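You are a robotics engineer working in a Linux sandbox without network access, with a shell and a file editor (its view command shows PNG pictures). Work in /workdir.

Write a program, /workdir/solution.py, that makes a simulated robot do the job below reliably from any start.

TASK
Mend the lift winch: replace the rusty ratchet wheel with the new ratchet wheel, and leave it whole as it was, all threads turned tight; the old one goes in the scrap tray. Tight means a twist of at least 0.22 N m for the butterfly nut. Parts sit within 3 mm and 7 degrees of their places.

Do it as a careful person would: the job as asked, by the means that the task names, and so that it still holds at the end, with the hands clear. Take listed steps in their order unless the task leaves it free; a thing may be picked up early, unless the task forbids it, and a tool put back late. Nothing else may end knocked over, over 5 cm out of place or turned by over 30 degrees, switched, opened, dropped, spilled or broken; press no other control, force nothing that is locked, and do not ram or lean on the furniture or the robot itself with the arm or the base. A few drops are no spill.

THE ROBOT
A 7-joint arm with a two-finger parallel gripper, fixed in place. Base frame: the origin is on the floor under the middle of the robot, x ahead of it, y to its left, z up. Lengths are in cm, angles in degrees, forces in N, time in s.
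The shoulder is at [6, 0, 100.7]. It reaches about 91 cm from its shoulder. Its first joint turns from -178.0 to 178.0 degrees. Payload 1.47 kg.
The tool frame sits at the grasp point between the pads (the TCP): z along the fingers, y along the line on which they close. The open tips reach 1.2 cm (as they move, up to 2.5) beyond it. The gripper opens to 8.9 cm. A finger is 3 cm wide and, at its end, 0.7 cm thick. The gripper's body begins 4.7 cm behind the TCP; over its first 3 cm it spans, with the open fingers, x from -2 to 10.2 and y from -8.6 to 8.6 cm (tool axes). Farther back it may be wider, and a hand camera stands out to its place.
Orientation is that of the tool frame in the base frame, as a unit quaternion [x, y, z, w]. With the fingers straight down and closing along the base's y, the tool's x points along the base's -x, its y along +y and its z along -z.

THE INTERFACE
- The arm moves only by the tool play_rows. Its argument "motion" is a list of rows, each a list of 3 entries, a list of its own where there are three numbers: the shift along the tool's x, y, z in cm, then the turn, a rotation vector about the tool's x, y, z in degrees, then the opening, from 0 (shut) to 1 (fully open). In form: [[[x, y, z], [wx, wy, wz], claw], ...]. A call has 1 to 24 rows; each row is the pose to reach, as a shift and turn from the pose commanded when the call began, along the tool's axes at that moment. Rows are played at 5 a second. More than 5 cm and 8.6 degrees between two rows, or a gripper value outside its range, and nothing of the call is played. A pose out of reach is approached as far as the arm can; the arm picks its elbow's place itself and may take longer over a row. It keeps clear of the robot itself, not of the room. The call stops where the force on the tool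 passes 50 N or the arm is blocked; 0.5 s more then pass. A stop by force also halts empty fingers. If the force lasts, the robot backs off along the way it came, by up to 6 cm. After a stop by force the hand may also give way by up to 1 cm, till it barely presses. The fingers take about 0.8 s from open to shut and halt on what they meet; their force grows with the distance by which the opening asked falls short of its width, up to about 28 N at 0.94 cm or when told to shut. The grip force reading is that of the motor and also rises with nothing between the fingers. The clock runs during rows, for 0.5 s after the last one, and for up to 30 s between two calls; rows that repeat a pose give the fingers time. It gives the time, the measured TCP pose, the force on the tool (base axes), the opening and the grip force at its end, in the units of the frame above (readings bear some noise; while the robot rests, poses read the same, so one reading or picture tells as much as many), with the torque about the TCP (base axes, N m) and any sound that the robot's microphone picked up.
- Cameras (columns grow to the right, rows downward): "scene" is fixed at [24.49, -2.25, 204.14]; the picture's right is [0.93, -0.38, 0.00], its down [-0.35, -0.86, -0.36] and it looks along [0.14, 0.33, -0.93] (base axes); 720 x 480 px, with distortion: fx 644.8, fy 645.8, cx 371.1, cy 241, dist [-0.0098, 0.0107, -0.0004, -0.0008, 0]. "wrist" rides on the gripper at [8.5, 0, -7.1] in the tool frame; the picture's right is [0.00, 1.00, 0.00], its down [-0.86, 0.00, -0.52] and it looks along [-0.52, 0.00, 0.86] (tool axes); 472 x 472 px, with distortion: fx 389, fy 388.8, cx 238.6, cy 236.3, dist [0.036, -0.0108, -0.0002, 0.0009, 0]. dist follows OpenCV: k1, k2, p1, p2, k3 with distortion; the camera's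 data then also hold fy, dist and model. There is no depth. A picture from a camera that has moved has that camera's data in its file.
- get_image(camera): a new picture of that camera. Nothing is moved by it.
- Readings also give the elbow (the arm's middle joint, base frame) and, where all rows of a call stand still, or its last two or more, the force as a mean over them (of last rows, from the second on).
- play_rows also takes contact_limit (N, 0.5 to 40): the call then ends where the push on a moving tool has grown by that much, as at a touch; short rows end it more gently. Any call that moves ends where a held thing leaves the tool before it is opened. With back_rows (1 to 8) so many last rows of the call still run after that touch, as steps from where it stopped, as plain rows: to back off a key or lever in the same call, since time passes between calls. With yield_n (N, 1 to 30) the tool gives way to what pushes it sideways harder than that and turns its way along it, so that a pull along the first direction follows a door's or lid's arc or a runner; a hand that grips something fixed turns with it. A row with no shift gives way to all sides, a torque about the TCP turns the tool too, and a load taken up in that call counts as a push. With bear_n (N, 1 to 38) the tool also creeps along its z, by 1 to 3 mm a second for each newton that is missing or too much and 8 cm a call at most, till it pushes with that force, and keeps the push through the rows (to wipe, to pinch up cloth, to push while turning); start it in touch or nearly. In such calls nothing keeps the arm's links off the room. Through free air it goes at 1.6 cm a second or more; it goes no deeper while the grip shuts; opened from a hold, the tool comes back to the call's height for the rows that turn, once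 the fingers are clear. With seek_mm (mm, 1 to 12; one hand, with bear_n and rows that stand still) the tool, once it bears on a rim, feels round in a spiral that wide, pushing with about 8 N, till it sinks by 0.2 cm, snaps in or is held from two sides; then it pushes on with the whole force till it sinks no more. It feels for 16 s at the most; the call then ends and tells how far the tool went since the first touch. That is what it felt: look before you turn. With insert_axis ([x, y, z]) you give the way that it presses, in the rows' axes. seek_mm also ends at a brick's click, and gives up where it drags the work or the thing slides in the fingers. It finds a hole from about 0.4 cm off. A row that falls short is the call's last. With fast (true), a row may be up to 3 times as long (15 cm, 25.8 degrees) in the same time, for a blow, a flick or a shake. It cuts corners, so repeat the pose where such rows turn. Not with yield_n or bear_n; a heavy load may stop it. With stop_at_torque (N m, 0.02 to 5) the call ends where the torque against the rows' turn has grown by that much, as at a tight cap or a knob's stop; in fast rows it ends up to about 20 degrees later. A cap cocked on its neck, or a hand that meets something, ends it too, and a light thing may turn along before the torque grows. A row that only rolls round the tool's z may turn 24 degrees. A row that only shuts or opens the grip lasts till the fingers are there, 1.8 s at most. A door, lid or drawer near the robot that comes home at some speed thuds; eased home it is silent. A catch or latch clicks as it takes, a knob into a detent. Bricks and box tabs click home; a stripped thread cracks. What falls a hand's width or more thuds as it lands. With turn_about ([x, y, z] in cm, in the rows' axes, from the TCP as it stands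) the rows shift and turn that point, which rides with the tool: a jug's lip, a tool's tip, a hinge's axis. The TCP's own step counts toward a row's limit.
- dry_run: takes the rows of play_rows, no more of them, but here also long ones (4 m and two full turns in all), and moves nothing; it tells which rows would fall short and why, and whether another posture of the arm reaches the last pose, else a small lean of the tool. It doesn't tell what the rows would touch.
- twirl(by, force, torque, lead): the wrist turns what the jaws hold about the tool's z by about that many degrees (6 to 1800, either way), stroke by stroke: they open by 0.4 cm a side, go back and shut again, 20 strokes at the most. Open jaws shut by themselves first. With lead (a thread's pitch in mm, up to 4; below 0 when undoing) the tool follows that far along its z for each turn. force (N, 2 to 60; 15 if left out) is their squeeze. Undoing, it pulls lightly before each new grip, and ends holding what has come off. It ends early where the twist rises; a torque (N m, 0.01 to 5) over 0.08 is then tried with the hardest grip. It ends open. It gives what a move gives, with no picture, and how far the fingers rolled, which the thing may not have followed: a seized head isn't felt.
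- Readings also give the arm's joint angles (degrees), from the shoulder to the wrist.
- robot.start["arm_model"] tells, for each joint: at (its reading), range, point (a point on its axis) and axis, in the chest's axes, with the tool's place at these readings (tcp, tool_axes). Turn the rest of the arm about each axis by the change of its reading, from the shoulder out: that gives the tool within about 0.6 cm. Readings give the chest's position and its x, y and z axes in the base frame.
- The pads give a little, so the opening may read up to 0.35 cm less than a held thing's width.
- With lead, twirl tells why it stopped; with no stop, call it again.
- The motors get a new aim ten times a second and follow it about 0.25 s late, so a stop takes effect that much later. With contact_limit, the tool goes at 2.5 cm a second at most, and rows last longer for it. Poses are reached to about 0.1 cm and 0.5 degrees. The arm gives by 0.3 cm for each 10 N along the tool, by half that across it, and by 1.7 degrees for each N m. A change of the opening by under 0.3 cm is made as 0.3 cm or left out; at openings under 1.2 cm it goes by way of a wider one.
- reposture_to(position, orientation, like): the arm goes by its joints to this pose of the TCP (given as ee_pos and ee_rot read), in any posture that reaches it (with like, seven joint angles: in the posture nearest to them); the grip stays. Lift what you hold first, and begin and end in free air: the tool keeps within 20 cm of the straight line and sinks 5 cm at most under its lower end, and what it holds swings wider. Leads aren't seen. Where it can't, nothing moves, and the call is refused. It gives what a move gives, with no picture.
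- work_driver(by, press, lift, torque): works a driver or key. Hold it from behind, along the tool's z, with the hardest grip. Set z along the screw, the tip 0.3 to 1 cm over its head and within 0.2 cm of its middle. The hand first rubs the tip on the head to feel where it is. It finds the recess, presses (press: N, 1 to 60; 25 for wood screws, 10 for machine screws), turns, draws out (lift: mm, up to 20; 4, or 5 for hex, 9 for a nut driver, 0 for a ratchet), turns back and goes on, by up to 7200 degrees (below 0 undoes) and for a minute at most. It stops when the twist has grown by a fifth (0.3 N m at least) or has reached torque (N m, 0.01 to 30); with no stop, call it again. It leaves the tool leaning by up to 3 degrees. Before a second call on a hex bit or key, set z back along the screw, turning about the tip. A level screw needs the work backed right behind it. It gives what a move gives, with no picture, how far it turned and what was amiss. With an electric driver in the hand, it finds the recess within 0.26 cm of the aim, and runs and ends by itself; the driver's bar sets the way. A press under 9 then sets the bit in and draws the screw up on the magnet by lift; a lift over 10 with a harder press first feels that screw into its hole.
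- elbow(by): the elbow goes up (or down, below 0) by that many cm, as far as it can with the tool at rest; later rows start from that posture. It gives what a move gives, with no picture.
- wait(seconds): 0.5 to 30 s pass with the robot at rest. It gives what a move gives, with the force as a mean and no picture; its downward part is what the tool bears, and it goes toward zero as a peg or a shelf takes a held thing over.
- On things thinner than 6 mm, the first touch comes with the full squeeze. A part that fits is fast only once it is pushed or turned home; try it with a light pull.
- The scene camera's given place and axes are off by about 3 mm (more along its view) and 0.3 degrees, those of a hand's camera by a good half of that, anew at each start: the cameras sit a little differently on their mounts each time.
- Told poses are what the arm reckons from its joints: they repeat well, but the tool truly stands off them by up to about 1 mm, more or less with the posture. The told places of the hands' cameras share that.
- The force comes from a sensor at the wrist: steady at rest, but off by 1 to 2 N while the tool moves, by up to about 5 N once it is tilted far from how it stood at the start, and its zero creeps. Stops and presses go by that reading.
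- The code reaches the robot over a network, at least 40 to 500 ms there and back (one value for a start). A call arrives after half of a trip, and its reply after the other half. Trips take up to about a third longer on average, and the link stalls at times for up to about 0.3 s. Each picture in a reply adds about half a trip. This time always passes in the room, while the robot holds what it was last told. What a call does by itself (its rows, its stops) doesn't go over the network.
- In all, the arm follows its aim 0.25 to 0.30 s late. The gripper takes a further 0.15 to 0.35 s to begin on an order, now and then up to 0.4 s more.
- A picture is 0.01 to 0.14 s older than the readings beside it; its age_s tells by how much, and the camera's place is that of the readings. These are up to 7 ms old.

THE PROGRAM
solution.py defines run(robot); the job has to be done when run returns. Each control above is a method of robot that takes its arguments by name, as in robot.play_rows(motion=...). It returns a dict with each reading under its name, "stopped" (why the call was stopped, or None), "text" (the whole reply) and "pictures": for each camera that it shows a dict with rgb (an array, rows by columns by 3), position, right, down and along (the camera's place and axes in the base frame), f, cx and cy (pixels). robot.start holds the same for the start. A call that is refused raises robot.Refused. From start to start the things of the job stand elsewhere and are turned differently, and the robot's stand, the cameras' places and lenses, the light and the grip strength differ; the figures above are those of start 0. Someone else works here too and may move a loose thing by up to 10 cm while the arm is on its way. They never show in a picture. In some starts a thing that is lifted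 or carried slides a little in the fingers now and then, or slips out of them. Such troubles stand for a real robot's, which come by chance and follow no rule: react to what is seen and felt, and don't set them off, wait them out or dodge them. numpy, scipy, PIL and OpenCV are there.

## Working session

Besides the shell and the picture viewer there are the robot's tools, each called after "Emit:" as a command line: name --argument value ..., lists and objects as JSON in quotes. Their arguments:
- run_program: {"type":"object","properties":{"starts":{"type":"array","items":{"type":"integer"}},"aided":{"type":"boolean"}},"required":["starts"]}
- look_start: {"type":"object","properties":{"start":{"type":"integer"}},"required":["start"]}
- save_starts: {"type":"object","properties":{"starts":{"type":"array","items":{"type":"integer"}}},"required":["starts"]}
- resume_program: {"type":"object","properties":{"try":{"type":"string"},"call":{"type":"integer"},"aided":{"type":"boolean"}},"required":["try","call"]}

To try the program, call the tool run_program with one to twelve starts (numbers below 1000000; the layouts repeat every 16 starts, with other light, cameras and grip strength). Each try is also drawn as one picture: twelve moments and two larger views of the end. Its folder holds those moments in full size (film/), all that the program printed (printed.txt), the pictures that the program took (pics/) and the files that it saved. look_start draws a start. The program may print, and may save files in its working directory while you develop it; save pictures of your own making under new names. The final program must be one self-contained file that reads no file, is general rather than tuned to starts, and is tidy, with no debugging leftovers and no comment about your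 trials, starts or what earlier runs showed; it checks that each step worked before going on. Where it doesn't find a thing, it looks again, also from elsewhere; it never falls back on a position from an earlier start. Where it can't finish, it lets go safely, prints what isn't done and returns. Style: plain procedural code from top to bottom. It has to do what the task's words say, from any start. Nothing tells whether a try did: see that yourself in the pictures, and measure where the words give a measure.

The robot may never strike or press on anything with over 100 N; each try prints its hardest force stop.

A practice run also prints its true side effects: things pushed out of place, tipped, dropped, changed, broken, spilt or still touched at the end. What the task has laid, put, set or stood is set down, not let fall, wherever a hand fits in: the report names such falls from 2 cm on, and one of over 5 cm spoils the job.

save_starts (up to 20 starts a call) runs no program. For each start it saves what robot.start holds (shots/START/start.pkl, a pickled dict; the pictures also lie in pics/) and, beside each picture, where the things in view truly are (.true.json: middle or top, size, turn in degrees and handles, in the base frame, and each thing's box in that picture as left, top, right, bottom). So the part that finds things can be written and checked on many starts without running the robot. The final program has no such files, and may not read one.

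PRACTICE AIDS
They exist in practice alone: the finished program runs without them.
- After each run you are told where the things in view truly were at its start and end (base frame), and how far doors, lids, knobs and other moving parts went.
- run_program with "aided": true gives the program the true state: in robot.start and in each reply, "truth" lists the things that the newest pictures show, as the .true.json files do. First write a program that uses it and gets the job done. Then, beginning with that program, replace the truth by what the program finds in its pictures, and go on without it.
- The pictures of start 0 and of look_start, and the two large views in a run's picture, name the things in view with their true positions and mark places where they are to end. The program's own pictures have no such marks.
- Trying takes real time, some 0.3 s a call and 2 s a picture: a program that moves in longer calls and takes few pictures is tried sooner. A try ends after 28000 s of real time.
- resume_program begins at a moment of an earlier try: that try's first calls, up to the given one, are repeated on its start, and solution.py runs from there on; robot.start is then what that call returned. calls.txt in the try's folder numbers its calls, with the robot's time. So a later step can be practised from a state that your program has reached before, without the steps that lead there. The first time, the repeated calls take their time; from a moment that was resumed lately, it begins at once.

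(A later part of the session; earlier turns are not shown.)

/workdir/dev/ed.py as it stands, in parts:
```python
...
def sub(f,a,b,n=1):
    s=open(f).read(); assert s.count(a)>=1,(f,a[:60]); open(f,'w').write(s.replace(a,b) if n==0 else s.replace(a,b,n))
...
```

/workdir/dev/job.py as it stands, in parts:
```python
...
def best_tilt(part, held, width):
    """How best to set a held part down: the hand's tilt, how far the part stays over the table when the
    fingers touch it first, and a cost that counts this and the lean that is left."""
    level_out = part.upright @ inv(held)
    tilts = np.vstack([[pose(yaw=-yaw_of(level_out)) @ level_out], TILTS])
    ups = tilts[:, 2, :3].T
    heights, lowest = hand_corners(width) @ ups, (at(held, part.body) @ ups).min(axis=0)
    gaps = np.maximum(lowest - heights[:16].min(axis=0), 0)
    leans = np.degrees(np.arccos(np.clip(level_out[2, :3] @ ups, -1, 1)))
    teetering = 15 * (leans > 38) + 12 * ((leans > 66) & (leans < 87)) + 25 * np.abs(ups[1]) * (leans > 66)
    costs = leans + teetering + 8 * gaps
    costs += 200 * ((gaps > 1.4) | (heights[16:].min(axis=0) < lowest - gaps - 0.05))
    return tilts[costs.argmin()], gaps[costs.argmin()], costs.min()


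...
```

```bash
cd /workdir; sed -n 255,470p dev/job.py
```

```text
    out = [(job.base, job.winch, 'blue')] + [(t.shape, t.frame, t.spots[0][0]) for t in others(job, but)]
    return out + ([(job.load.shape, tool_now(job) @ job.load.held, job.load.spots[0][0])] if job.load else [])


def solids_of(things):
    return [planes for shape, frame, _ in things for planes in moved(shape, frame)['solids']]


def unclaimed(job, loose, places):
    """Which of the places aren't taken by another thing of the same kind."""
    twins = [at(t.frame, t.middle) for t in others(job, loose) if t.size == loose.size]
    return np.all([np.linalg.norm(places - twin, axis=-1) > 1.8 for twin in twins + [SHOULDER]], axis=0)


def vetted(job, loose, found):
    return found if found[0] is not None and unclaimed(job, loose, at(found[0], loose.middle)) else (None, 0.0)


def find_upright(job, view, loose):
    """Searches one view for a thing that stands on the table."""
    off_winch = np.any(np.abs(CELLS) > [8.5, 6, 0], axis=1)
    places = at(job.winch, CELLS[(grown(job.table, 1 + 0.7 * loose.size) & ~job.behind).ravel() & off_winch])
    places = places[unclaimed(job, loose, places)]
    return vetted(job, loose, search_upright([view], loose, places, FLAT, known(job, loose)))


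def find_askew(job, views, loose, guesses):
    """Searches several views for a thing that lies any way up, on the table, on the winch or near the guesses."""
    near_winch = np.all(np.abs(CELLS) < [11, 9, 1], axis=1)
    on_bench = grown(filled(job.table) & ~job.behind, 1 + 0.7 * loose.size).ravel() | near_winch
    levels = [CELLS[on_bench if z < loose.size else near_winch] + z * Z for z in np.arange(0.7, 14, 0.5)]
    places, colour, things = at(job.winch, np.vstack(levels)), loose.spots[0][0], known(job, loose)
    sightings = np.sum([shows(view, colour, places) for view in views], axis=0)
    places = places[(sightings > 1) & unclaimed(job, loose, places)]
    solids, alike = solids_of(things), solids_of([other for other in things if other[2] == colour])
    refuted, plain = np.zeros((2, len(places)), bool)
    for view in views:
        eye, pixels = view['camera'][:3, 3], project(view, places)
        seen = in_frame(view, pixels) & ~hidden(places, eye, solids + view['screen'])
        refuted |= seen & (cv2.dilate(view['colours'][colour], np.ones((7, 7)))[indices(view, pixels)] == 0)
        plain |= seen & (shows(view, colour, places) > 0) & ~hidden(2 * places - eye, eye, alike, -0.3)
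    refuted |= inside(places, solids, -0.3)
    rolls = [spin(90 * X), spin(-90 * X), spin(180 * X), loose.upright[:3, :3]]
    turns = np.vstack([rolls * 100, Rotation.random(400, random_state=0).as_matrix()])
    starts = [scattered(loose, places[some & ~refuted], turns, 16000) for some in (plain, ~plain)]
    starts.append(np.array(guesses * 10))
    return max((vetted(job, loose, search(views, loose, frames, FREE, things)) for frames in starts), key=merit_of)


def close_look(job, loose, views=()):
    """Goes over a loose thing and measures it there: as standing on the table or, with earlier views,
    as lying any way. Tells whether it's there."""
    for _ in range(4):
        choose_grip(job, loose)
        if loose.grip is None:
            return bool(views)
        before = loose.frame
        hover = pose(6 * loose.grip.back) @ before @ loose.grip.tool
        travel(job, in_reach(hover), job.opening if job.load else loose.grip.width + ROOM)
        view, things = look(job), known(job, loose)
        if views:
            views = [*views, view]
            found = search(views, loose, np.array([before] * 30), FREE, things)
        else:
            found = search([view], loose, np.array([before] * 30), FLAT, things)
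            if merit_of(found) < 0.75:
                found = max(found, find_upright(job, view, loose), key=merit_of)
        frame, merit = found
        #DBG print('close', loose.name, len(views), show(frame), round(merit, 2), truth_of(job, loose))
        if merit < (0.52 if views else 0.62):
            return False
        twins = [frame @ pose(yaw=turn) for turn in range(0, 360, loose.period)]
        loose.frame = min(twins, key=lambda twin: apart(twin, before)[1])
        shift, angle = apart(loose.frame, before)
        if shift < 1.5 and angle < 10:
            return True
    return False


def standing(job, thing, frame):
    """The pose in which a thing stands upright on the table, placed and turned like a frame."""
    place = [*at(frame, thing.middle)[:2], job.winch[2, 3]]
    return pose(place) @ resting(thing, pose(yaw=yaw_of(frame)) @ thing.upright)


def lookout(job, x, y, heading):
    """A pose from which the camera sees a place on the table, kept clear of the card."""
    stands = [in_reach(job.winch @ pose([x, y - step, 0], heading) @ hand([3, 0, 22])) for step in range(0, 40, 2)]
    return next(stand for stand in stands if clearance(obstacles(job), stand, hand_boxes(WIDEST)) > 2.5)


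def confirm(job, loose, frame, views=()):
    """Takes a close look at a thing that seems to have a pose, and forgets the pose if it isn't there."""
    loose.frame = frame
    if views:
        shift, angle = apart(frame, standing(job, loose, frame))
        if shift < 0.25 and angle < 4 and confirm(job, loose, standing(job, loose, frame)):
            return True
        loose.frame = frame
    if close_look(job, loose, views):
        loose.fallen = bool(views)
        return True
    lose(loose)
    return False


def hunt(job, loose):
    """Finds a thing: where it was, or else from round that place and then from all over the bench.
    It is taken to stand upright; if it has fallen or isn't found so, it is measured from several sides."""
    if not loose.fallen and loose.frame is not None and confirm(job, loose, loose.frame):
        return
    lose(loose)
    here = at(inv(job.winch), loose.last_seen)[:2]
    elsewhere = [(-9, 0), (8, 0), (-27, 0), (24, 0), (-15, 18), (-33, 18), (-45, 3), (33, 6)]
    for x, y in [here] + sorted(elsewhere, key=lambda place: np.linalg.norm(place - here)):
        views, guesses = [], []
        for heading in sorted((0, 90, 180), reverse=abs(wrap(yaw_of(inv(job.winch) @ job.aim))) > 90):
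            travel(job, lookout(job, x, y, heading), job.opening if job.load else WIDEST)
            views.append(look(job))
            frame, merit = find_upright(job, views[-1], loose)
            #DBG print('hunt', loose.name, show(frame), round(merit, 2), truth_of(job, loose))
            if merit > 0.62 and not loose.fallen and confirm(job, loose, frame):
                return
            guesses += [frame] * (merit > 0.3)
        frame, merit = find_askew(job, views, loose, guesses)
        #DBG print('askew', loose.name, show(frame), round(merit, 2), truth_of(job, loose))
        if merit > 0.52 and confirm(job, loose, frame, views):
            return
    raise Trouble(f"the {loose.name} can't be found")


def note_seat(job, part):
    """Counts a part that has turned up on its seat as mounted."""
    off = inv(job.winch @ part.seat) @ part.frame
    turn = yaw_of(off) - (0 if part.threaded else wrap(yaw_of(off), part.period))
    seated = job.winch @ part.seat @ pose(np.clip(off[2, 3], 0, THREAD * part.threaded) * Z, turn)
    shift, angle = apart(seated, part.frame)
    if shift < 0.35 and angle < 8:
        part.frame, part.mounted = seated, True


# ---------------------------------------------------------------- taking and laying down

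def centred(part, held):
    """A part's pose in the hand, with what the pads fix put right: its middle and, if it's flat, its turn."""
    off = held @ part.grip.tool
    turn, pitch, _ = Rotation.from_matrix(off[:3, :3]).as_euler('ZYX', degrees=True)
    return pose(off[:3, 3] * [1, 0, 1]) @ pose(pitch=pitch) @ pose(yaw=turn if part.round else 0) @ inv(part.grip.tool)


def close_on(job, part):
    """Lowers the open hand round a part, shuts it and checks that it has the part's width."""
    goal, opening = part.frame @ part.grip.tool, part.grip.width + ROOM
    if part.mounted:
        travel(job, raised(goal, 3.5), opening)
    glide(job, way(job, job.aim, pose((2.2 if part.grip.plain else 5.5) * part.grip.back) @ goal, 2.5))
    blocked = creep(job, goal, 4, 0.4) and job.aim[2, 3] > goal[2, 3] + 0.25
    held = inv(tool_now(job)) @ part.frame
    job.free_force = np.array(job.reading['wrist_force'])
    slack = 0.25 if part.grip.plain else 0.55 * part.grip.width
    if blocked or abs(set_opening(job, 0) - part.grip.width) > slack:
        #DBG print('no grip', part.name, blocked, brief(job))
        set_opening(job, opening)
        creep(job, pose(5.5 * part.grip.back) @ goal, 12, 0.5)
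        job.misses.append(goal)
        lose(part, fallen=True)
        raise Lost(f'the fingers missed the {part.name}')
    job.load, part.held, part.grip.width = part, centred(part, held), job.reading['opening']


def side_push(job):
    """What pushes the hand sideways."""
    return (rest(job)[0] - job.free_force) * [1, 1, 0]


def lift(job, part, far):
    """Draws the gripped part clear, without forcing it."""
    goal = pose(far * part.grip.back) @ job.aim
    for _ in range(8):
        goal = pose(0.015 * side_push(job)) @ goal
        #DBG print('draw', part.name, brief(job))
        if not creep(job, goal, 9, 0.45):
            part.mounted = False
            return
    raise Lost(f"the {let_go(job).name} is stuck")


def measure_load(job, view):
    """Measures how the part sits in the fingers: it may have slid or tipped. Tells whether it shows clearly.
    A nut held by both wings is all but hidden, and is left to the touch."""
    part, tool = job.load, tool_now(job)
    if part.threaded and part.grip.plain:
        return True
    local = seen_from(view, tool)
    held, edges = fit([local], part.shape, part.held, [0.3, 0.3, 0, 0, 0, 2], (4, 2.5, 1.5))
    for pitch, aside in ((0, 0), (-8, 0), (8, 0), (0, -0.6), (0, 0.6), (-18, 0), (18, 0), (-32, 0), (32, 0)):
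        for slide in (0, 0.3, 0.6, 0.9):
            guess = pose(aside * X - slide * tool[2, :3]) @ pose(2 * Z, pitch=pitch) @ pose(-2 * Z) @ part.held
            other, other_edges = fit([local], part.shape, guess, [0.3, 0.3, 0.3, 0, 5, 2])
            if other_edges > edges + 0.08:
                held, edges = other, other_edges
        if edges > 0.5:
            break
    #DBG print('held', part.name, 'was', show(part.held), 'now', show(held), round(edges, 2), truth_of(job, part))
    if edges > 0.35:
        part.held = centred(part, held)
    return edges > 0.35


def bench_room(job, part):
    """For each cell of the map: how far the table is bare round it, and how far it is from the card and the edge."""
    bare = job.table | cells_under(job, at(part.frame, part.body)) * (part is not job.load) & ~job.behind
    for other in others(job, part):
        bare &= ~cells_under(job, at(other.frame, other.body))
    bare[[0, -1]] = bare[:, [0, -1]] = False
    return [CELL * cv2.distanceTransform(mask.astype(np.uint8), cv2.DIST_L2, 5)
```

```bash
cd /workdir; sed -n 470,625p dev/job.py; cat dev/models.py
```

```text
    return [CELL * cv2.distanceTransform(mask.astype(np.uint8), cv2.DIST_L2, 5)
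            for mask in (bare, filled(bare) & ~job.behind)]


def push_free(job, part):
    """Pushes a part that can't be gripped where it lies toward open table, with the shut fingers."""
    room, inland = bench_room(job, part)
    points, body, boxes = obstacles(job, part), at(part.frame, part.body), hand_boxes(0.2)
    both, middle, pushes = np.vstack([points, body]), np.append(body.mean(axis=0)[:2], body[:, 2].min()), []
    for angle, turn, pitch in lattice(range(0, 360, 30), range(-120, 121, 30), (0, -30)):
        ahead, tool = spin(angle * Z) @ X, hand(middle, bearing(part.frame) + turn, pitch)
        tool = raised(tool, middle[2] + 0.4 - at(tool, hand_corners(0.2))[:, 2].min())
        cells = cells_of(job, body + 5 * ahead)
        cost = (0.3 * np.linalg.norm(middle + 5 * ahead - at(job.winch, [-14, 5, 0])) - 0.03 * pitch
                - 2 * min(room[cells].mean(), 4) - min(inland[cells].mean(), 8))
        line = [pose(far * ahead) @ tool for far in np.arange(-10, 4, 0.5)]
        gaps = np.array([clearance(body, step, boxes) for step in line])
        for k in np.flatnonzero((gaps[:-2] > 0.4) & (gaps[2:] == 0)):
            start, end = line[k], pose(6 * ahead) @ line[k]
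            safe = inland[cells].min() > 2 or ahead @ job.winch[:3, 1] > -0.3
            if safe and max(overreach(raised(start, 6)), overreach(end)) < 0:
                pushes.append((cost + 0.3 * apart(start, tool)[0], start, end))
    for _, start, end in sorted(pushes, key=lambda push: push[0]):
        if (all(clearance(both, raised(start, up), boxes) > 0.3 for up in range(0, 14, 2))
                and all(clearance(points, tool, boxes) > 0.3 for tool in way(job, start, end, 1))):
            #DBG print('push', part.name, show(inv(job.winch) @ start), show(inv(job.winch) @ end))
            travel(job, raised(start, 6), 0)
            if not creep(job, start, 4, 0.5):
                creep(job, end, 8, 0.5)
                creep(job, pose(0.2 * (start - end)[:3, 3]) @ raised(job.aim, 3), 8, 0.5)
            lose(part, fallen=True)
            raise Lost(f'the {part.name} had to be pushed free first')
    by_winch = nearest(middle, job.winch[None, :3, 3]) < 18
    raise (Hemmed if by_winch else Trouble)(f"the {part.name} lies where the fingers can't get at it")


def nearest(places, points):
    """For each place, how far it is from the nearest of the points, as seen from above."""
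    return cKDTree(np.asarray(points)[:, :2]).query(places[..., :2])[0]


def toil_of(job, part, places, askew):
    """What speaks against taking the part in the hand to each place: a long way, a stretched or folded arm, lying
    under the way of other parts, passing over a loose nut and, if it will lie askew, little room to lean the hand."""
    start, points = at(job.aim @ part.held, part.body.mean(axis=0)), obstacles(job)
    toil = nearest(places, [start]) + 0.8 * np.maximum(np.abs(nearest(places, [SHOULDER]) - 52) - 10, 0)
    lane = [[-5, 8, 0]] + [[-10, 7, 0], [-15, 7, 0], [2, 7, 0]] * part.threaded
    toil += (2 + part.threaded) * np.maximum(8 - nearest(places, at(job.winch, lane)), 0)
    nuts = [other.frame[:3, 3] for other in others(job, part) if other.threaded and not other.mounted]
    if nuts:
        ways = start + np.linspace(0.3, 1, 8)[:, None, None] * (places - start)
        toil += 2 * np.maximum(3 + 0.6 * part.size - nearest(ways, nuts).min(axis=0), 0)
    if askew:
        toil += 3 * np.maximum(14 - nearest(places, points[points[:, 2] > job.winch[2, 3] + 3.5]), 0)
    return toil


def free_spot(job, part):
    """A near place where a part can lie with room round it: in easy reach, well off the card and the table's edge."""
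    room, inland = bench_room(job, part)
    places = at(job.winch, CELLS[(room > 1.5).ravel()][::2])
    tilt, gap, cost = best_tilt(part, part.held, part.grip.width)
    toil = toil_of(job, part, places, cost > 38)
    if lean_of(tilt) > 150:
        headings = yaw_of(job.aim) + np.array([0, 90, -90, 180])
    else:
        headings = bearing(job.aim) + np.array([90, -90, 120, -120])
    spots = []
    for rank, heading in enumerate(headings):
        lying = raised(resting(part, pose(yaw=heading) @ tilt @ part.held), gap)
        cells = cells_of(job, at(lying, part.body[::6]) + places[:, None])
        margin, safety = room[cells].min(axis=1), inland[cells].min(axis=1)
        worth = 5 * np.minimum(margin, 3.3) + 1.5 * np.minimum(margin, 5) + 3.5 * np.minimum(safety, 9)
        spots += [(toil[k] + 4 * rank - worth[k], pose(places[k]) @ lying) for k in np.flatnonzero(margin > 0.7)]
    spots.sort(key=lambda spot: spot[0])
    points, boxes = obstacles(job), hand_boxes(part.grip.width + ROOM)
    for least in (1.8, 0.6):
        for _, spot in spots:
            tool, again = spot @ inv(part.held), hand(at(spot, part.grips[0][:3, 3]))
            if (max(overreach(raised(tool, 6)), overreach(raised(again, 6)) + 1) < 0
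                    and abs(wrist_turn(tool)) < 150 and clearance(points, tool, boxes) > least):
                return spot
    raise Trouble(f'there is no room to lay the {part.name} down')


def still_free(job, view, part, spot):
    """Tells whether the table is bare round a spot, as far as the view shows it, and corrects the map."""
    index = np.flatnonzero(grown(cells_under(job, at(spot, part.body)), 1.5) & job.table)
    cells = at(job.winch, CELLS[index])
    low, high = load_box(part)
    cover = moved(solid(oblong(low[0], high[0], low[1], high[1]), low[2], high[2]), tool_now(job))['solids']
    cover += solids_of(known(job, part))
    pixels = project(view, cells)
    above_fingers = pixels[:, 1] < view['centre'][1] + 25
    seen = in_frame(view, pixels) & above_fingers & ~hidden(cells, view['camera'][:3, 3], cover)
    taken = seen & (shows(view, 'table', cells) + shows(view, 'shade', cells) == 0)
    #DBG print('still free', seen.sum(), taken.sum())
    if taken.sum() * CELL ** 2 < 3:
        return True
    job.table.flat[index[taken]] = False
    return False


def lay_down(job, spot, slack=1.2):
    """Lowers the part in the hand onto a spot and lets go; tells whether it came to rest there."""
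    part = job.load
    goal = spot @ inv(part.held)
    glide(job, way(job, job.aim, raised(goal, slack + 1.8), 3))
    touched = creep(job, raised(goal, 0.4 - slack), 3.5, 0.3)
    #DBG print('lay', part.name, touched, job.aim[2, 3] - goal[2, 3], truth_of(job, part))
    if not touched or job.aim[2, 3] > goal[2, 3] + slack:
        glide(job, way(job, job.aim, raised(goal, 6), 3))
        return False
    job.load, part.frame, part.fallen, part.dropped = None, spot, False, False
    set_opening(job, part.grip.width + ROOM)
    return True


def park(job, part):
    """Stands the part in the hand on a free spot of the table."""
    doubtful = False
    for _ in range(6):
        spot = free_spot(job, part)
        travel(job, raised(spot @ inv(part.held), 6))
        view = look(job)
        doubtful |= not measure_load(job, view)
        if still_free(job, view, part, spot):
            if lay_down(job, spot, 4.2 if doubtful else 1.2):
                part.frame = standing(job, part, spot)
                part.fallen = doubtful or lean_of(spot @ inv(part.upright)) > 35
                return
            job.table &= ~cells_under(job, at(spot, part.body))
            doubtful = True
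    raise Trouble(f"the {part.name} can't be laid down")


def in_tray(job, part):
    if job.tray.frame is None:
        return False
    return np.all(np.abs(at(inv(job.tray.frame) @ part.frame, part.body).mean(axis=0)) < [5.5, 4, 3])


def scrap(job, part):
    """Lays the part in the hand into the tray, and checks that it lies there."""
    tray, tilt = job.tray, pose(yaw=-yaw_of(job.aim)) @ job.aim
    for _ in range(3):
        hunt(job, tray)
        spot = pose(at(tray.frame, 0.4 * Z)) @ resting(part, pose(yaw=yaw_of(job.aim)) @ tilt @ part.held)
        if lay_down(job, in_reach(spot @ inv(part.held)) @ part.held):
            hunt(job, tray)
            #DBG print('scrapped', in_tray(job, part), shows(job.view, 'rust', at(part.frame, part.spots[0][1])).mean())
            if not in_tray(job, part) or shows(job.view, 'rust', at(part.frame, part.spots[0][1])).mean() < 0.3:
                lose(part, fallen=True)
                raise Lost(f"the {part.name} isn't in the tray")
            return
    raise Trouble(f"the {part.name} can't be laid in the tray")


# ---------------------------------------------------------------- the winch and its parts
# The winch's frame lies on the table under the spindle, with x toward the guard's stud.
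# A part's frame lies at the bottom of its bore (for the guard: under its large hole).

DIRECTIONS = np.array([spin(137.5 * k * Z) @ [np.sqrt(1 - z * z), 0, z]
                       for k, z in enumerate(np.linspace(-0.99, 0.99, 80))])


def base_shape():
    shapes = [prism(oblong(-8.5, 8.5, -5.98, 5.98), 0, 0.45), prism(oblong(-6.2, 6.6, -4.17, 4.17), 3.56, 3.98),
              solid(oblong(-5.8, 6.0, -3.9, 3.9), 0.4, 3.7), wire(level(oblong(-3.04, 3.04, -5.75, -4.3), 0.45)),
              solid(oblong(-0.6, 0.6, -0.6, 0.6), 4, 8.6), wire(level(oblong(-0.5, 0.5, -0.5, 0.5), 8.8)),
              post(0, 0, 0.31, 8.6, 9.97, 12, False), post(4.6, 0, 0.31, 4, 7.03, 12, False)]
    for x in (-7.45, 7.45):
        for y in (-4.84, 4.84):
            shapes += [wire(level(circle(x, y, 0.96), 0.65), 9), solid(circle(x, y, 0.8, 8), 0.4, 1.15)]
    return join(*shapes)


def wheel_shape():
    angle = np.radians(np.repeat(np.arange(12) * 30.0, 2) + np.tile([0, 1.6], 12))
    teeth = np.tile([2.426, 1.965], 12)[:, None] * np.column_stack([np.cos(angle), np.sin(angle)])
    shapes = [solid(np.array([[0, 0], teeth[k - 1], teeth[k]]), 0, 0.82) for k in range(0, 24, 2)]
    shapes += [wire(level(teeth, z), 0.25) for z in (0, 0.82)]
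    shapes += [wire(level(oblong(-0.625, 0.625, -0.625, 0.625), z), 0.1) for z in (0, 2.2)]
    return join(solid(teeth[1::2], 0, 0.82), post(0, 0, 1.19, 0.82, 2.2), *shapes)


def guard_shape():
    top = oblong(-3, 6.2, -2.9, 2.9)
    shapes = [wire(level(top, 1.9)), solid(top, 1.6, 1.9)]
    shapes += [wire(level(hole, z), 9) for hole in (circle(0, 0, 1.28), circle(4.6, 0, 0.478, 12)) for z in (1.6, 1.9)]
    for y in (-2.9, 2.9):
        shapes += [solid(oblong(-3, 6.2, *sorted([y, 0.9 * y])), 0, 1.9),
                   wire([[-3, y, 1.9], [-3, y, 0], [6.2, y, 0], [6.2, y, 1.9]], closed=False)]
    return join(*shapes)


def crank_shape():
    bore = [wire(level(oblong(-0.63, 0.63, -0.63, 0.63), z), 0.2) for z in (0, 2.62)]
    return join(post(0, 0, 1.46, 0, 2.62), prism(oblong(-10.46, -1.0, -0.88, 0.88), 2.14, 2.56), *bore,
                post(-9.47, 0, 1.12, 3.3, 5.8, foot=False), solid(circle(-9.47, 0, 1.0, 12), 2.56, 6.5))


def nut_shape():
    outline = np.array([[0.81, 0.06], [1.84, 1.22], [1.78, 1.86], [1.64, 2.08], [1.02, 1.96], [0.6, 1.0]])
    ribs = [wire([[x, z, -0.19], [x, z, 0.19]], 0.12, closed=False) for x, z in outline[[1, 3, 4]]]
    wing = moved(join(prism(outline, -0.19, 0.19, 0.15), *ribs), pose(roll=90))
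    bore = [wire(level(circle(0, 0, 0.49, 16), z), 9) for z in (0, 1.07)]
    return join(wing, moved(wing, pose(yaw=180)), post(0, 0, 0.83, 0, 1.07), *bore)


def tray_shape():
    rims = [wire(level(oblong(-x, x, -y, y), z)) for x, y, z in ((6.48, 4.99, 2.8), (6.25, 4.76, 2.8), (6.48, 4.99, 0))]
    walls = [moved(solid(oblong(*wall), 0, 2.8), pose(yaw=yaw)) for yaw in (0, 180)
             for wall in ((6.25, 6.48, -4.99, 4.99), (-6.48, 6.48, 4.76, 4.99))]
    return join(solid(oblong(-6.3, 6.3, -4.8, 4.8), 0, 0.4), *rims, *walls)


def sights(shape, middle, gap):
    """What a shape shows toward each of the DIRECTIONS: 48 edge points, the same a little farther
    along their edges, and 24 points that lie a gap outside its outline."""
    out = []
    for direction in DIRECTIONS:
        eye = middle + 30 * direction
        points, along = visible_edges(shape, eye)
        across = gap * unit(np.cross(along, direction))
        beside = np.vstack([points + across, points - across])
        beside = beside[~hidden(2 * beside - eye, eye, shape['solids'], -0.5 * gap)]
        out.append(np.vstack([some[np.linspace(0, len(some) - 1, n).astype(int)]
                              for some, n in ((points, 48), (points + 0.1 * along, 48), (beside, 24))]))
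    return np.array(out)


def thing(name, shape, spots, period, tip=0.0, **facts):
    """All that is known of a thing.

    spots: its colours, each with points that show it; period: the turn after which it looks the same;
    tip: its pitch when it stands on the table; twins: poses in which it looks nearly the same;
    seat: its pose on the winch; entry, clear: the heights over the seat at which it goes on, and is clear;
    grips: tool poses in which it can be put on; width: its width in them;
    pinches: (middle, closing direction, width) by which it can be taken when it lies askew;
    frame: its pose, if known; mounted: it's on its seat; fallen: it may lie any way up;
    dropped: it has slipped from the fingers since it was last laid down."""
    spots = [(colour, np.asarray(points, float)) for colour, points in spots]
    body = np.vstack([shape['points'], *(points for _, points in spots)])
    middle = spots[0][1].mean(axis=0)
    size = np.linalg.norm(body - body.mean(axis=0), axis=1).max()
    facts = dict(threaded=False, round=False, pinches=[], twins=[]) | facts
    return SimpleNamespace(name=name, shape=shape, spots=spots, period=period, body=body, middle=middle, size=size,
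                           upright=pose(pitch=tip), sights=sights(shape, middle, 0.25 + 0.05 * size), frame=None,
                           last_seen=None, mounted=False, fallen=False, dropped=False, regripped=False, **facts)


def resting(thing, frame):
    """The pose, turned like the frame, in which a thing lies on the level z = 0 with its middle over the origin."""
    return pose(-np.append(at(frame, thing.middle)[:2], at(frame, thing.body)[:, 2].min())) @ frame


def make_wheel(name, colour):
    body = np.vstack([level(circle(0, 0, 1.6, 12), 0.6), level(circle(0, 0, 0.95, 6), 1.8)])
    grips = [pose(yaw=heading) @ pose([0, 0, 1.0 + 1.5 * np.sin(np.radians(lean))], pitch=-lean) @ hand([0, 0, 2.51])
             for lean in (0, 12, 24) for heading in range(0, 360, 15)]
    pinches = [([0, 0, z], spin(angle * Z) @ X, width)
               for z, width in ((0.41, 4.8), (1.7, 2.38)) for angle in range(0, 180, 30)] + [([0, 0, 1.1], Z, 2.2)]
    return thing(name, wheel_shape(), [(colour, body)], 90, seat=pose([0, 0, 4]), entry=4.8, clear=6.0, grips=grips,
                 width=2.33, pinches=pinches, round=True, twins=[pose(yaw=30), pose(yaw=60)])


def make_guard():
    top = [[x, y, 1.75] for x in (-2.5, -1, 1, 2.5, 4, 5.7) for y in (-2.4, -1.6, 1.6, 2.4)]
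    pinches = [([x, 0, 0.95], Y, 5.81) for x in (1.6, -1, 4.2)] + [([1.6, y, 0.95], Z, 1.9) for y in (-2, 2)]
    pinches += [([x, y, 0.6], Y, 0.3) for x in (1.6, -2, 5.2) for y in (-2.75, 2.75)]
    return thing('ratchet guard', guard_shape(), [('yellow', top)], 360, seat=pose([0, 0, 4]), entry=1.5, clear=6.0,
                 grips=[hand([1.6, 0, 2.45]), hand([1.6, 0, 2.45], 180)], width=5.81, pinches=pinches,
                 twins=[pose(3.2 * X, 180)])


def make_crank():
    handle = [[-9.47 + x, y, z] for x, y in circle(0, 0, 0.7, 4) for z in (3.5, 5, 6.4)]
    steel = np.vstack([level(circle(0, 0, 1.1, 6), 1.8), [[x, 0, 2.35] for x in range(-7, -1)]])
    pinches = [([-9.47, 0, 4.9], X, 2.24), ([-4.3, 0, 2.35], Y, 1.8),
               ([-4.3, 0, 2.35], Z, 0.42), ([0, 0, 1.2], X, 2.92)]
    return thing('crank', crank_shape(), [('red', handle), ('dark', steel)], 360, tip=-12.8, seat=pose([0, 0, 6.2]),
                 entry=2.6, clear=3.8, grips=[hand([-3.9, 0, 3.72]), hand([-3.9, 0, 3.72], 180)], width=1.8,
                 pinches=pinches)


def make_nut(name, seat, twist):
    """A butterfly nut that is to be turned to a twist: one on a soft seat needs more than one on a hard stop."""
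    wings = [[x, 0, abs(x) + 0.15] for x in (-1.6, -1.3, -1, 1, 1.3, 1.6)]
    body = np.vstack([level(circle(0, 0, 0.65, 6), 0.9), wings])
    pinches = [([0, 0, 1.3], X, 3.68), ([0, 0, 1.04], Z, 2.08), ([0, 0, 0.53], Y, 1.66)]
    pinches += [([x, 0, 1.55], Y, 0.4) for x in (-1.35, 1.35)]
    return thing(name, nut_shape(), [('yellow', body)], 180, seat=pose(seat), entry=0.4, clear=0.5,
                 grips=[hand([0, 0, 3.7]), hand([0, 0, 3.7], 180)], width=0.41, pinches=pinches, threaded=True,
                 twist=twist)


def make_tray():
    floor = [[x, y, 0.3] for x in (-5.8, -3, 3, 5.8) for y in (-4.3, 0, 4.3)]
    rim = [[x, y, 2.6] for x in (-6, 0, 6) for y in (-4.7, 4.7)]
    return thing('scrap tray', tray_shape(), [('red', floor + rim)], 180,
                 grips=[hand([0, 0, 9], heading) for heading in range(0, 360, 30)], width=7.2)


def make_winch(parts):
    """The whole winch, with the given parts on their seats."""
    guard = [[x, y, 5.9] for x in (-2, 0, 2, 4, 5.7) for y in (-2.3, 2.3)]
    plate = [[x, y, 0.45] for x in (-5.5, -4, 4, 5.5) for y in (-5.3, 5.3)] + \
            [[x, y, 0.45] for x in (-7.8, 7.8) for y in (-3, -1.5, 1.5, 3)] + \
            [[x, y, 4] for x in (-5.3, -2, 2, 5) for y in (-3.6, 3.6)]
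    handle = [[-9.47, 0, z] for z in (10, 11, 12)]
    shape = join(base_shape(), *(moved(part.shape, part.seat) for part in parts))
    return thing('winch', shape, [('yellow', guard), ('blue', plate), ('red', handle)], 360)
```

```bash
cd /workdir; cat dev/drop.py dev/mk.py dev/ed.py; grep -l "pinch ratchet guard.* 10[0-9]\.[0-9]*\]" runs/*/log.txt | head -30
```

```text
SEED=7; CHANCE=0.5
DROP=SimpleNamespace(rng=None,load=None,left=None,count={},grip=None)
_play=play
def play(job,rows,**options):
    d=DROP
    if d.rng is None: d.rng=np.random.default_rng(int(abs(sum(job.robot.start['ee_pos'])*1000+job.robot.start['pictures']['scene']['f']*10))+SEED)
    if job.load is None: d.load=None
    elif d.load is None:
        d.load=job.load; d.left=None
        if d.count.get(job.load.name,0)<2 and d.rng.random()<CHANCE:
            d.left=d.rng.uniform(1.5,16) if d.rng.random()<0.65 else d.rng.uniform(16,42)
    if job.load and d.left is not None:
        last=job.aim
        for k,(tool,op) in enumerate(rows):
            d.left-=apart(last,tool)[0]; last=tool
            if d.left<0 and k<18 and op==0:
                part=job.load; d.left=None; d.count[part.name]=d.count.get(part.name,0)+1
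                some=rows[k:k+2]; wide=min(job.reading['opening']+1.2,8.88)
                rows=rows[:k]+[(t,wide) for t,_ in some]+[(some[-1][0],wide)]*2+[(some[-1][0],0)]*4
                print('DROP',part.name,at(inv(job.winch)@tool@part.held,[0,0,0]).round(1),'plain' if part.grip.plain else 'pinch',job.reading['time'])
                _play(job,rows)
                print('not dropped')
                return True if options else False
    return _play(job,rows,**options)
import sys,re
final='final' in sys.argv
extra=[a for a in sys.argv[1:] if a.endswith('.py')]
s=''.join(open('/workdir/dev/'+f).read() for f in ['core.py','models.py','find.py','motion.py','job.py'])
if final: s=re.sub(r'(?m)^ *#DBG.*\n','',s)
else: s=s.replace('#DBG ','')+''.join(open('/workdir/dev/'+f).read() for f in ['debug.py']+extra)
open('/workdir/solution.py','w').write(s)
open('/workdir/dev/sol.py','w').write(s)
import re
def sub(f,a,b,n=1):
    s=open(f).read(); assert s.count(a)>=1,(f,a[:60]); open(f,'w').write(s.replace(a,b) if n==0 else s.replace(a,b,n))
def func(f,name,new):
    s=open(f).read(); m=re.search(r'(?ms)^def '+name+r'\(.*?(?=^\n\n(?:def |# ---|@|class )|\Z)',s); assert m,name
    open(f,'w').write(s[:m.start()]+new.strip('\n')+'\n'+s[m.end():])
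runs/022_start119/log.txt
runs/034_start171/log.txt
```

```bash
cd /workdir; grep -h -A14 "^pinch .*\[ *[0-9.]* *1[01][0-9]\.[0-9]* *\]" runs/0[12]*/log.txt runs/03*/log.txt | grep "^pinch\|^askew\|^--" | cut -c1-150 | head -90
```

```text
pinch crank's nut [64.28 20.5  76.71] ypr [101.9   0.  180. ] 3.68 in hand [-0.99  0.    1.93] [  0.8 103.2] 91 [-0. -0.  1.]
--
pinch ratchet guard [29.54 53.49 77.01] ypr [-174.4   33.  -180. ] 5.81 in hand [-0.68  0.    3.77] [  0.  102.4] 94 [ 0. -0.  1.]
--
pinch ratchet guard [19.26 64.   76.97] ypr [156.1  33.  180. ] 5.81 in hand [1.52 0.01 2.37] [  0.  102.2] 94 [-0. -0.  1.]
--
pinch ratchet guard [28.08 62.23 76.96] ypr [165.9  33.  180. ] 5.81 in hand [1.55 0.   2.35] [  0.  102.4] 94 [-0. -0.  1.]
--
pinch ratchet guard [30.02 60.33 76.62] ypr [160.8  25.  180. ] 5.81 in hand [-1.33  0.01  3.28] [  0.  104.8] 94 [-0. -0.  1.]
--
pinch new wheel [36.39 62.97 76.96] ypr [-86.  25. 180.] 4.8 in hand [-0.46 -0.    2.16] [  0.  105.6] 94 [0. 0. 1.]
--
pinch ratchet guard [54.56 47.75 76.62] ypr [147.5  33.  180. ] 5.81 in hand [1.12 0.   2.12] [  0.  102.1] 93 [-0. -0.  1.]
--
pinch ratchet guard [29.99 64.24 77.01] ypr [-45.4  33.  180. ] 5.81 in hand [ 1.55 -0.01  2.35] [  0. 102.] 93 [0. 0. 1.]
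--
pinch ratchet guard [19.43 64.81 77.02] ypr [159.7  33.  180. ] 5.81 in hand [1.55 0.01 2.35] [  0.  102.1] 93 [-0. -0.  1.]
--
pinch ratchet guard [13.08 63.13 77.  ] ypr [-12.2  33.  180. ] 5.81 in hand [ 1.52 -0.    2.37] [  0. 102.] 93 [0. 0. 1.]
```

```bash
cd /workdir/dev; cp job.py old/job_run034.py; python3 - <<'E'
from ed import *
sub('job.py','(leans < 87)','(leans < 90)')
E
python3 mk.py; grep -n "leans < 90" ../solution.py
```

```text
1037:    teetering = 15 * (leans > 38) + 12 * ((leans > 66) & (leans < 90)) + 25 * np.abs(ups[1]) * (leans > 66)
```

Emit:
run_program --starts '[171,119]' --aided true

```text
start 171: the program ran to its end; ended at 762 s after 337 calls; force stops 0; side effects: none; picture: runs/035_start171/film.png
truly, at the start (base frame, cm): new ratchet wheel middle [38.7, 51.9, 75.1], turned -96.0 degrees; ratchet guard middle [45.7, 32.1, 78.9], turned -45.0 degrees; winch crank middle [41.3, 36.5, 83.4], turned -45.0 degrees; butterfly nut middle [47.8, 30.0, 80.9], turned -45.0 degrees; butterfly nut middle [44.6, 33.2, 83.9], turned -45.0 degrees; scrap top [62.9, 17.7, 74.4], turned -45.0 degrees; scrap tray middle [62.9, 17.7, 75.4], turned -45.0 degrees
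truly, at the end (base frame, cm): ratchet guard middle [45.8, 32.1, 78.9], turned -45.0 degrees; winch crank middle [41.4, 36.6, 83.4], turned -47.0 degrees; butterfly nut middle [47.8, 30.0, 80.9], turned 60.0 degrees; butterfly nut middle [44.6, 33.2, 83.9], turned 110.0 degrees; rusty ratchet wheel middle [62.9, 17.7, 75.5], turned -75.0 degrees; scrap top [62.9, 17.7, 74.4], turned -45.0 degrees; scrap tray middle [62.9, 17.7, 75.4], turned -45.0 degrees; leaflet middle [65.4, 56.9, 87.3], turned -48.0 degrees
The new wheel is in, the rusty one is in the tray, and both nuts are tight.

start 119: the program ran to its end; ended at 849 s after 348 calls; force stops 0; side effects: none; picture: runs/035_start119/film.png
truly, at the start (base frame, cm): new ratchet wheel middle [54.0, 53.1, 75.1], turned 151.0 degrees; ratchet guard middle [49.2, 42.7, 78.9], turned -45.0 degrees; winch crank middle [44.8, 47.1, 83.4], turned -45.0 degrees; butterfly nut middle [51.3, 40.6, 80.9], turned -45.0 degrees; butterfly nut middle [48.1, 43.8, 83.9], turned -45.0 degrees; scrap top [66.5, 28.3, 74.4], turned -45.0 degrees
truly, at the end (base frame, cm): ratchet guard middle [49.2, 42.8, 78.9], turned -45.0 degrees; winch crank middle [44.9, 47.2, 83.4], turned -47.0 degrees; butterfly nut middle [51.3, 40.6, 80.9], turned 51.0 degrees; butterfly nut middle [48.1, 43.8, 83.9], turned -64.0 degrees; rusty ratchet wheel middle [66.6, 28.4, 75.5], turned -75.0 degrees; scrap top [66.5, 28.3, 74.4], turned -45.0 degrees; scrap tray middle [66.5, 28.3, 75.4], turned -45.0 degrees; leaflet middle [75.6, 59.2, 87.3], turned -55.0 degrees
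The new wheel is in, the rusty one is in the tray, and both nuts are tight.
```

```bash
cd /workdir; cat dev/checker.py; cat dev/debug.py; head -16 runs/034_start171/log.txt | cut -c1-200; grep -n "" runs/034_start171/calls.txt | sed -n '1,3p'; awk '{print}' runs/034_start171/calls.txt | grep -n "get_image" | sed -n 8,45p | cut -c1-120
```

```text
def run(robot):
    job = new_job(robot)
    truth = robot.get_image(camera='wrist')['truth']
    nuts = sorted((t for t in truth if 'nut' in t['name']), key=lambda t: t['centre'][2])
    guard = next(t for t in truth if 'guard' in t['name'])
    job.winch = pose([*nuts[1]['centre'][:2], 74], guard['yaw'])
    for part in job.things[:5]:
        part.frame = job.winch @ part.seat
    nut, t = job.guard_nut, nuts[0]
    for count in (20, 14, 14, 14):
        nut.frame = pose(nut.frame[:3, 3], t['yaw'])
        zero = start_strokes(job, nut)
        grip_wings(job, nut, -1)
        y0, line = yaw_of(tool_now(job)), []
        for _ in range(count):
            turn_nut(job, nut, -3, 1.5)
            first, text = job.reading['torque'][2] - zero, job.reading['text']
            twist = rest(job)[1][2] - zero
            line.append(f"{wrap(yaw_of(tool_now(job)) - y0):.1f}:{first:.2f}/{twist:.2f}/{job.reading['opening']:.2f}")
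            line += [l for l in (text + '\n' + job.reading['text']).split('\n') if 'sound' in l or 'crack' in l]
            if job.reading['opening'] > 1.5:
                break
        print(nut.name, t['yaw'], ' '.join(line))
        set_opening(job, 2.2)
        glide(job, way(job, job.aim, raised(job.aim, 8)))
        truth = robot.get_image(camera='wrist')['truth']
        t = min((t for t in truth if 'nut' in t['name']), key=lambda t: t['centre'][2])
        print([(t['name'], t['centre'], t['yaw'], t['tilt'], t['foot_top_z']) for t in truth if 'guard' in t['name'] or 'nut' in t['name']])


import pickle, sys, traceback
np.set_printoptions(precision=2, suppress=True, linewidth=200)
COUNT=[0]; LAST=[]
import builtins, os
LOG=sys.stdout if os.getcwd().endswith('/dev') else open('log.txt','a',buffering=1)
def print(*a,**k):
    builtins.print(*a,**k,file=LOG)
    if LOG is not sys.stdout and str(a[0]).startswith(('Stopped','The new','Taking')): builtins.print(*a,**k)
def brief(job):
    r=job.reading
    return f"t={r['time']} p={r['ee_pos']} yaw={yaw_of(tool_now(job)):.1f} F={r['wrist_force']} T={r['torque']} op={r['opening']} j={np.round(r['joint angles']).astype(int).tolist()}".replace(', ',',')
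def show(fr):
    if fr is None: return 'None'
    return f"{np.round(fr[:3,3],2)} ypr {np.round(Rotation.from_matrix(fr[:3,:3]).as_euler('ZYX',degrees=True),1)}"
def truth_of(job,part):
    key={'crank':'crank','ratchet guard':'guard','new wheel':'new','rusty wheel':'rusty','scrap tray':'tray'}.get(part.name,'nut')
    return [(t.get('centre'), t['yaw'], t.get('tilt')) for t in job.reading.get('truth', []) if key in t['name']] or ''
def log_play(job,motion,options):
    r=job.reading
    extra=[l for l in r['text'].split('\n') if not l.split(':')[0] in ('time','ee_pos','ee_rot','wrist_force','torque','opening','grip_force','joint angles','elbow','chest position','chest axes') and not l.startswith('joints allow') and not l.startswith('truth')]
    with open('plays.txt','a') as f:
        f.write(f"{len(motion)} {options} {brief(job)} err={(tool_now(job)-job.aim)[:3,3].round(2)} load={job.load.name if job.load else None} {extra}\n")
    for l in extra:
        if 'force on the tool changed' not in l and 'torque grew' not in l and 'mean' not in l and 'stops so far' not in l: print('   !!', r['time'], l[:200])
def log_look(job,picture):
    COUNT[0]+=1
    state={k:v for k,v in job.reading.items() if k!='pictures'}
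    know=dict(winch=job.winch,fix=job.fix,tint=job.tint,table=job.table,card=job.card,load=job.load.name if job.load else None,things={t.name:dict(frame=t.frame,mounted=t.mounted,held=getattr(t,'held',None),grip=getattr(t,'grip',None)) for t in job.things})
    pickle.dump(dict(pictures={'wrist':picture},state=state,know=know),open(f'v{COUNT[0]:02d}.pkl','wb'))
    cv2.imwrite(f'v{COUNT[0]:02d}.jpg',picture['rgb'][:,:,::-1],[1,92])
    print(f'   [v{COUNT[0]:02d}] t={job.reading["time"]}')
def log_map(job,name,card):
    im=np.dstack([card*200,job.table*160,card*200]).astype(np.uint8).transpose(1,0,2)[::-1]
    cv2.imwrite(name+'.png',cv2.resize(im,None,fx=3,fy=3,interpolation=cv2.INTER_NEAREST))
rough winch [44.83 33.5  73.26] ypr [-45.   0.   0.] 0.8320846743193923
   [v01] t=11.4
near winch [44.38 33.46 73.66] ypr [-45.2   0.    0. ] 0.8798057499782226
   [v02] t=17.2
   [v03] t=19.7
   [v04] t=23.4
   [v05] t=27.1
   [v06] t=29.7
winch [44.54 33.32 73.81] ypr [-45.1   0.    0. ] 0.8230677247047424 fix [ 0.13  0.   -0.  ] ypr [-0.   0.1  0.1]
read wings crank's nut [-0.01  0.    0.05] ypr [0. 0. 0.] 0.82
felt 0.2424751348362264
winch [44.54 33.32 74.05] ypr [-45.   0.   0.] 0.821959376335144 fix [ 0.13  0.13 -0.21] ypr [-0.1  0.2  0.1]
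read wings crank's nut [-0.    0.    0.05] ypr [0. 0. 0.] 0.82
read wings guard's nut [ 0.01  0.01 -0.  ] ypr [-0.2  0.   0. ] 0.84
new wheel [38.67 52.07 74.05] ypr [175.   0.   0.] 0.9838559735134988
scrap tray [62.84 17.81 74.05] ypr [-44.9   0.    0. ] 0.892779464603923
1:1 3.2 s play_rows
2:2 3.6 s get_image
3:3 9.2 s play_rows
57:57 158.5 s get_image
70:70 182.6 s get_image
113:113 308.9 s get_image
127:127 335.5 s get_image
130:130 341.5 s get_image
132:132 345.9 s get_image
135:135 363.5 s get_image
143:143 384.1 s get_image
158:158 416.1 s get_image
164:164 426.7 s get_image
166:166 430.9 s get_image
174:174 444.0 s get_image
182:182 458.1 s get_image
184:184 461.3 s get_image
186:186 465.7 s get_image
188:188 470.1 s get_image
190:190 482.1 s get_image
199:199 507.0 s get_image
207:207 521.7 s get_image
209:209 526.2 s get_image
211:211 530.7 s get_image
214:214 546.0 s get_image
222:222 564.8 s get_image
228:228 576.1 s get_image
230:230 580.6 s get_image
232:232 585.1 s get_image
234:234 595.2 s get_image
243:243 619.4 s get_image
251:251 633.9 s get_image
253:253 638.6 s get_image
255:255 643.2 s get_image
259:259 661.0 s get_image
266:266 678.1 s get_image
274:274 692.6 s get_image
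283:283 708.0 s get_image
285:285 712.5 s get_image
287:287 717.0 s get_image
290:290 727.0 s get_image
```

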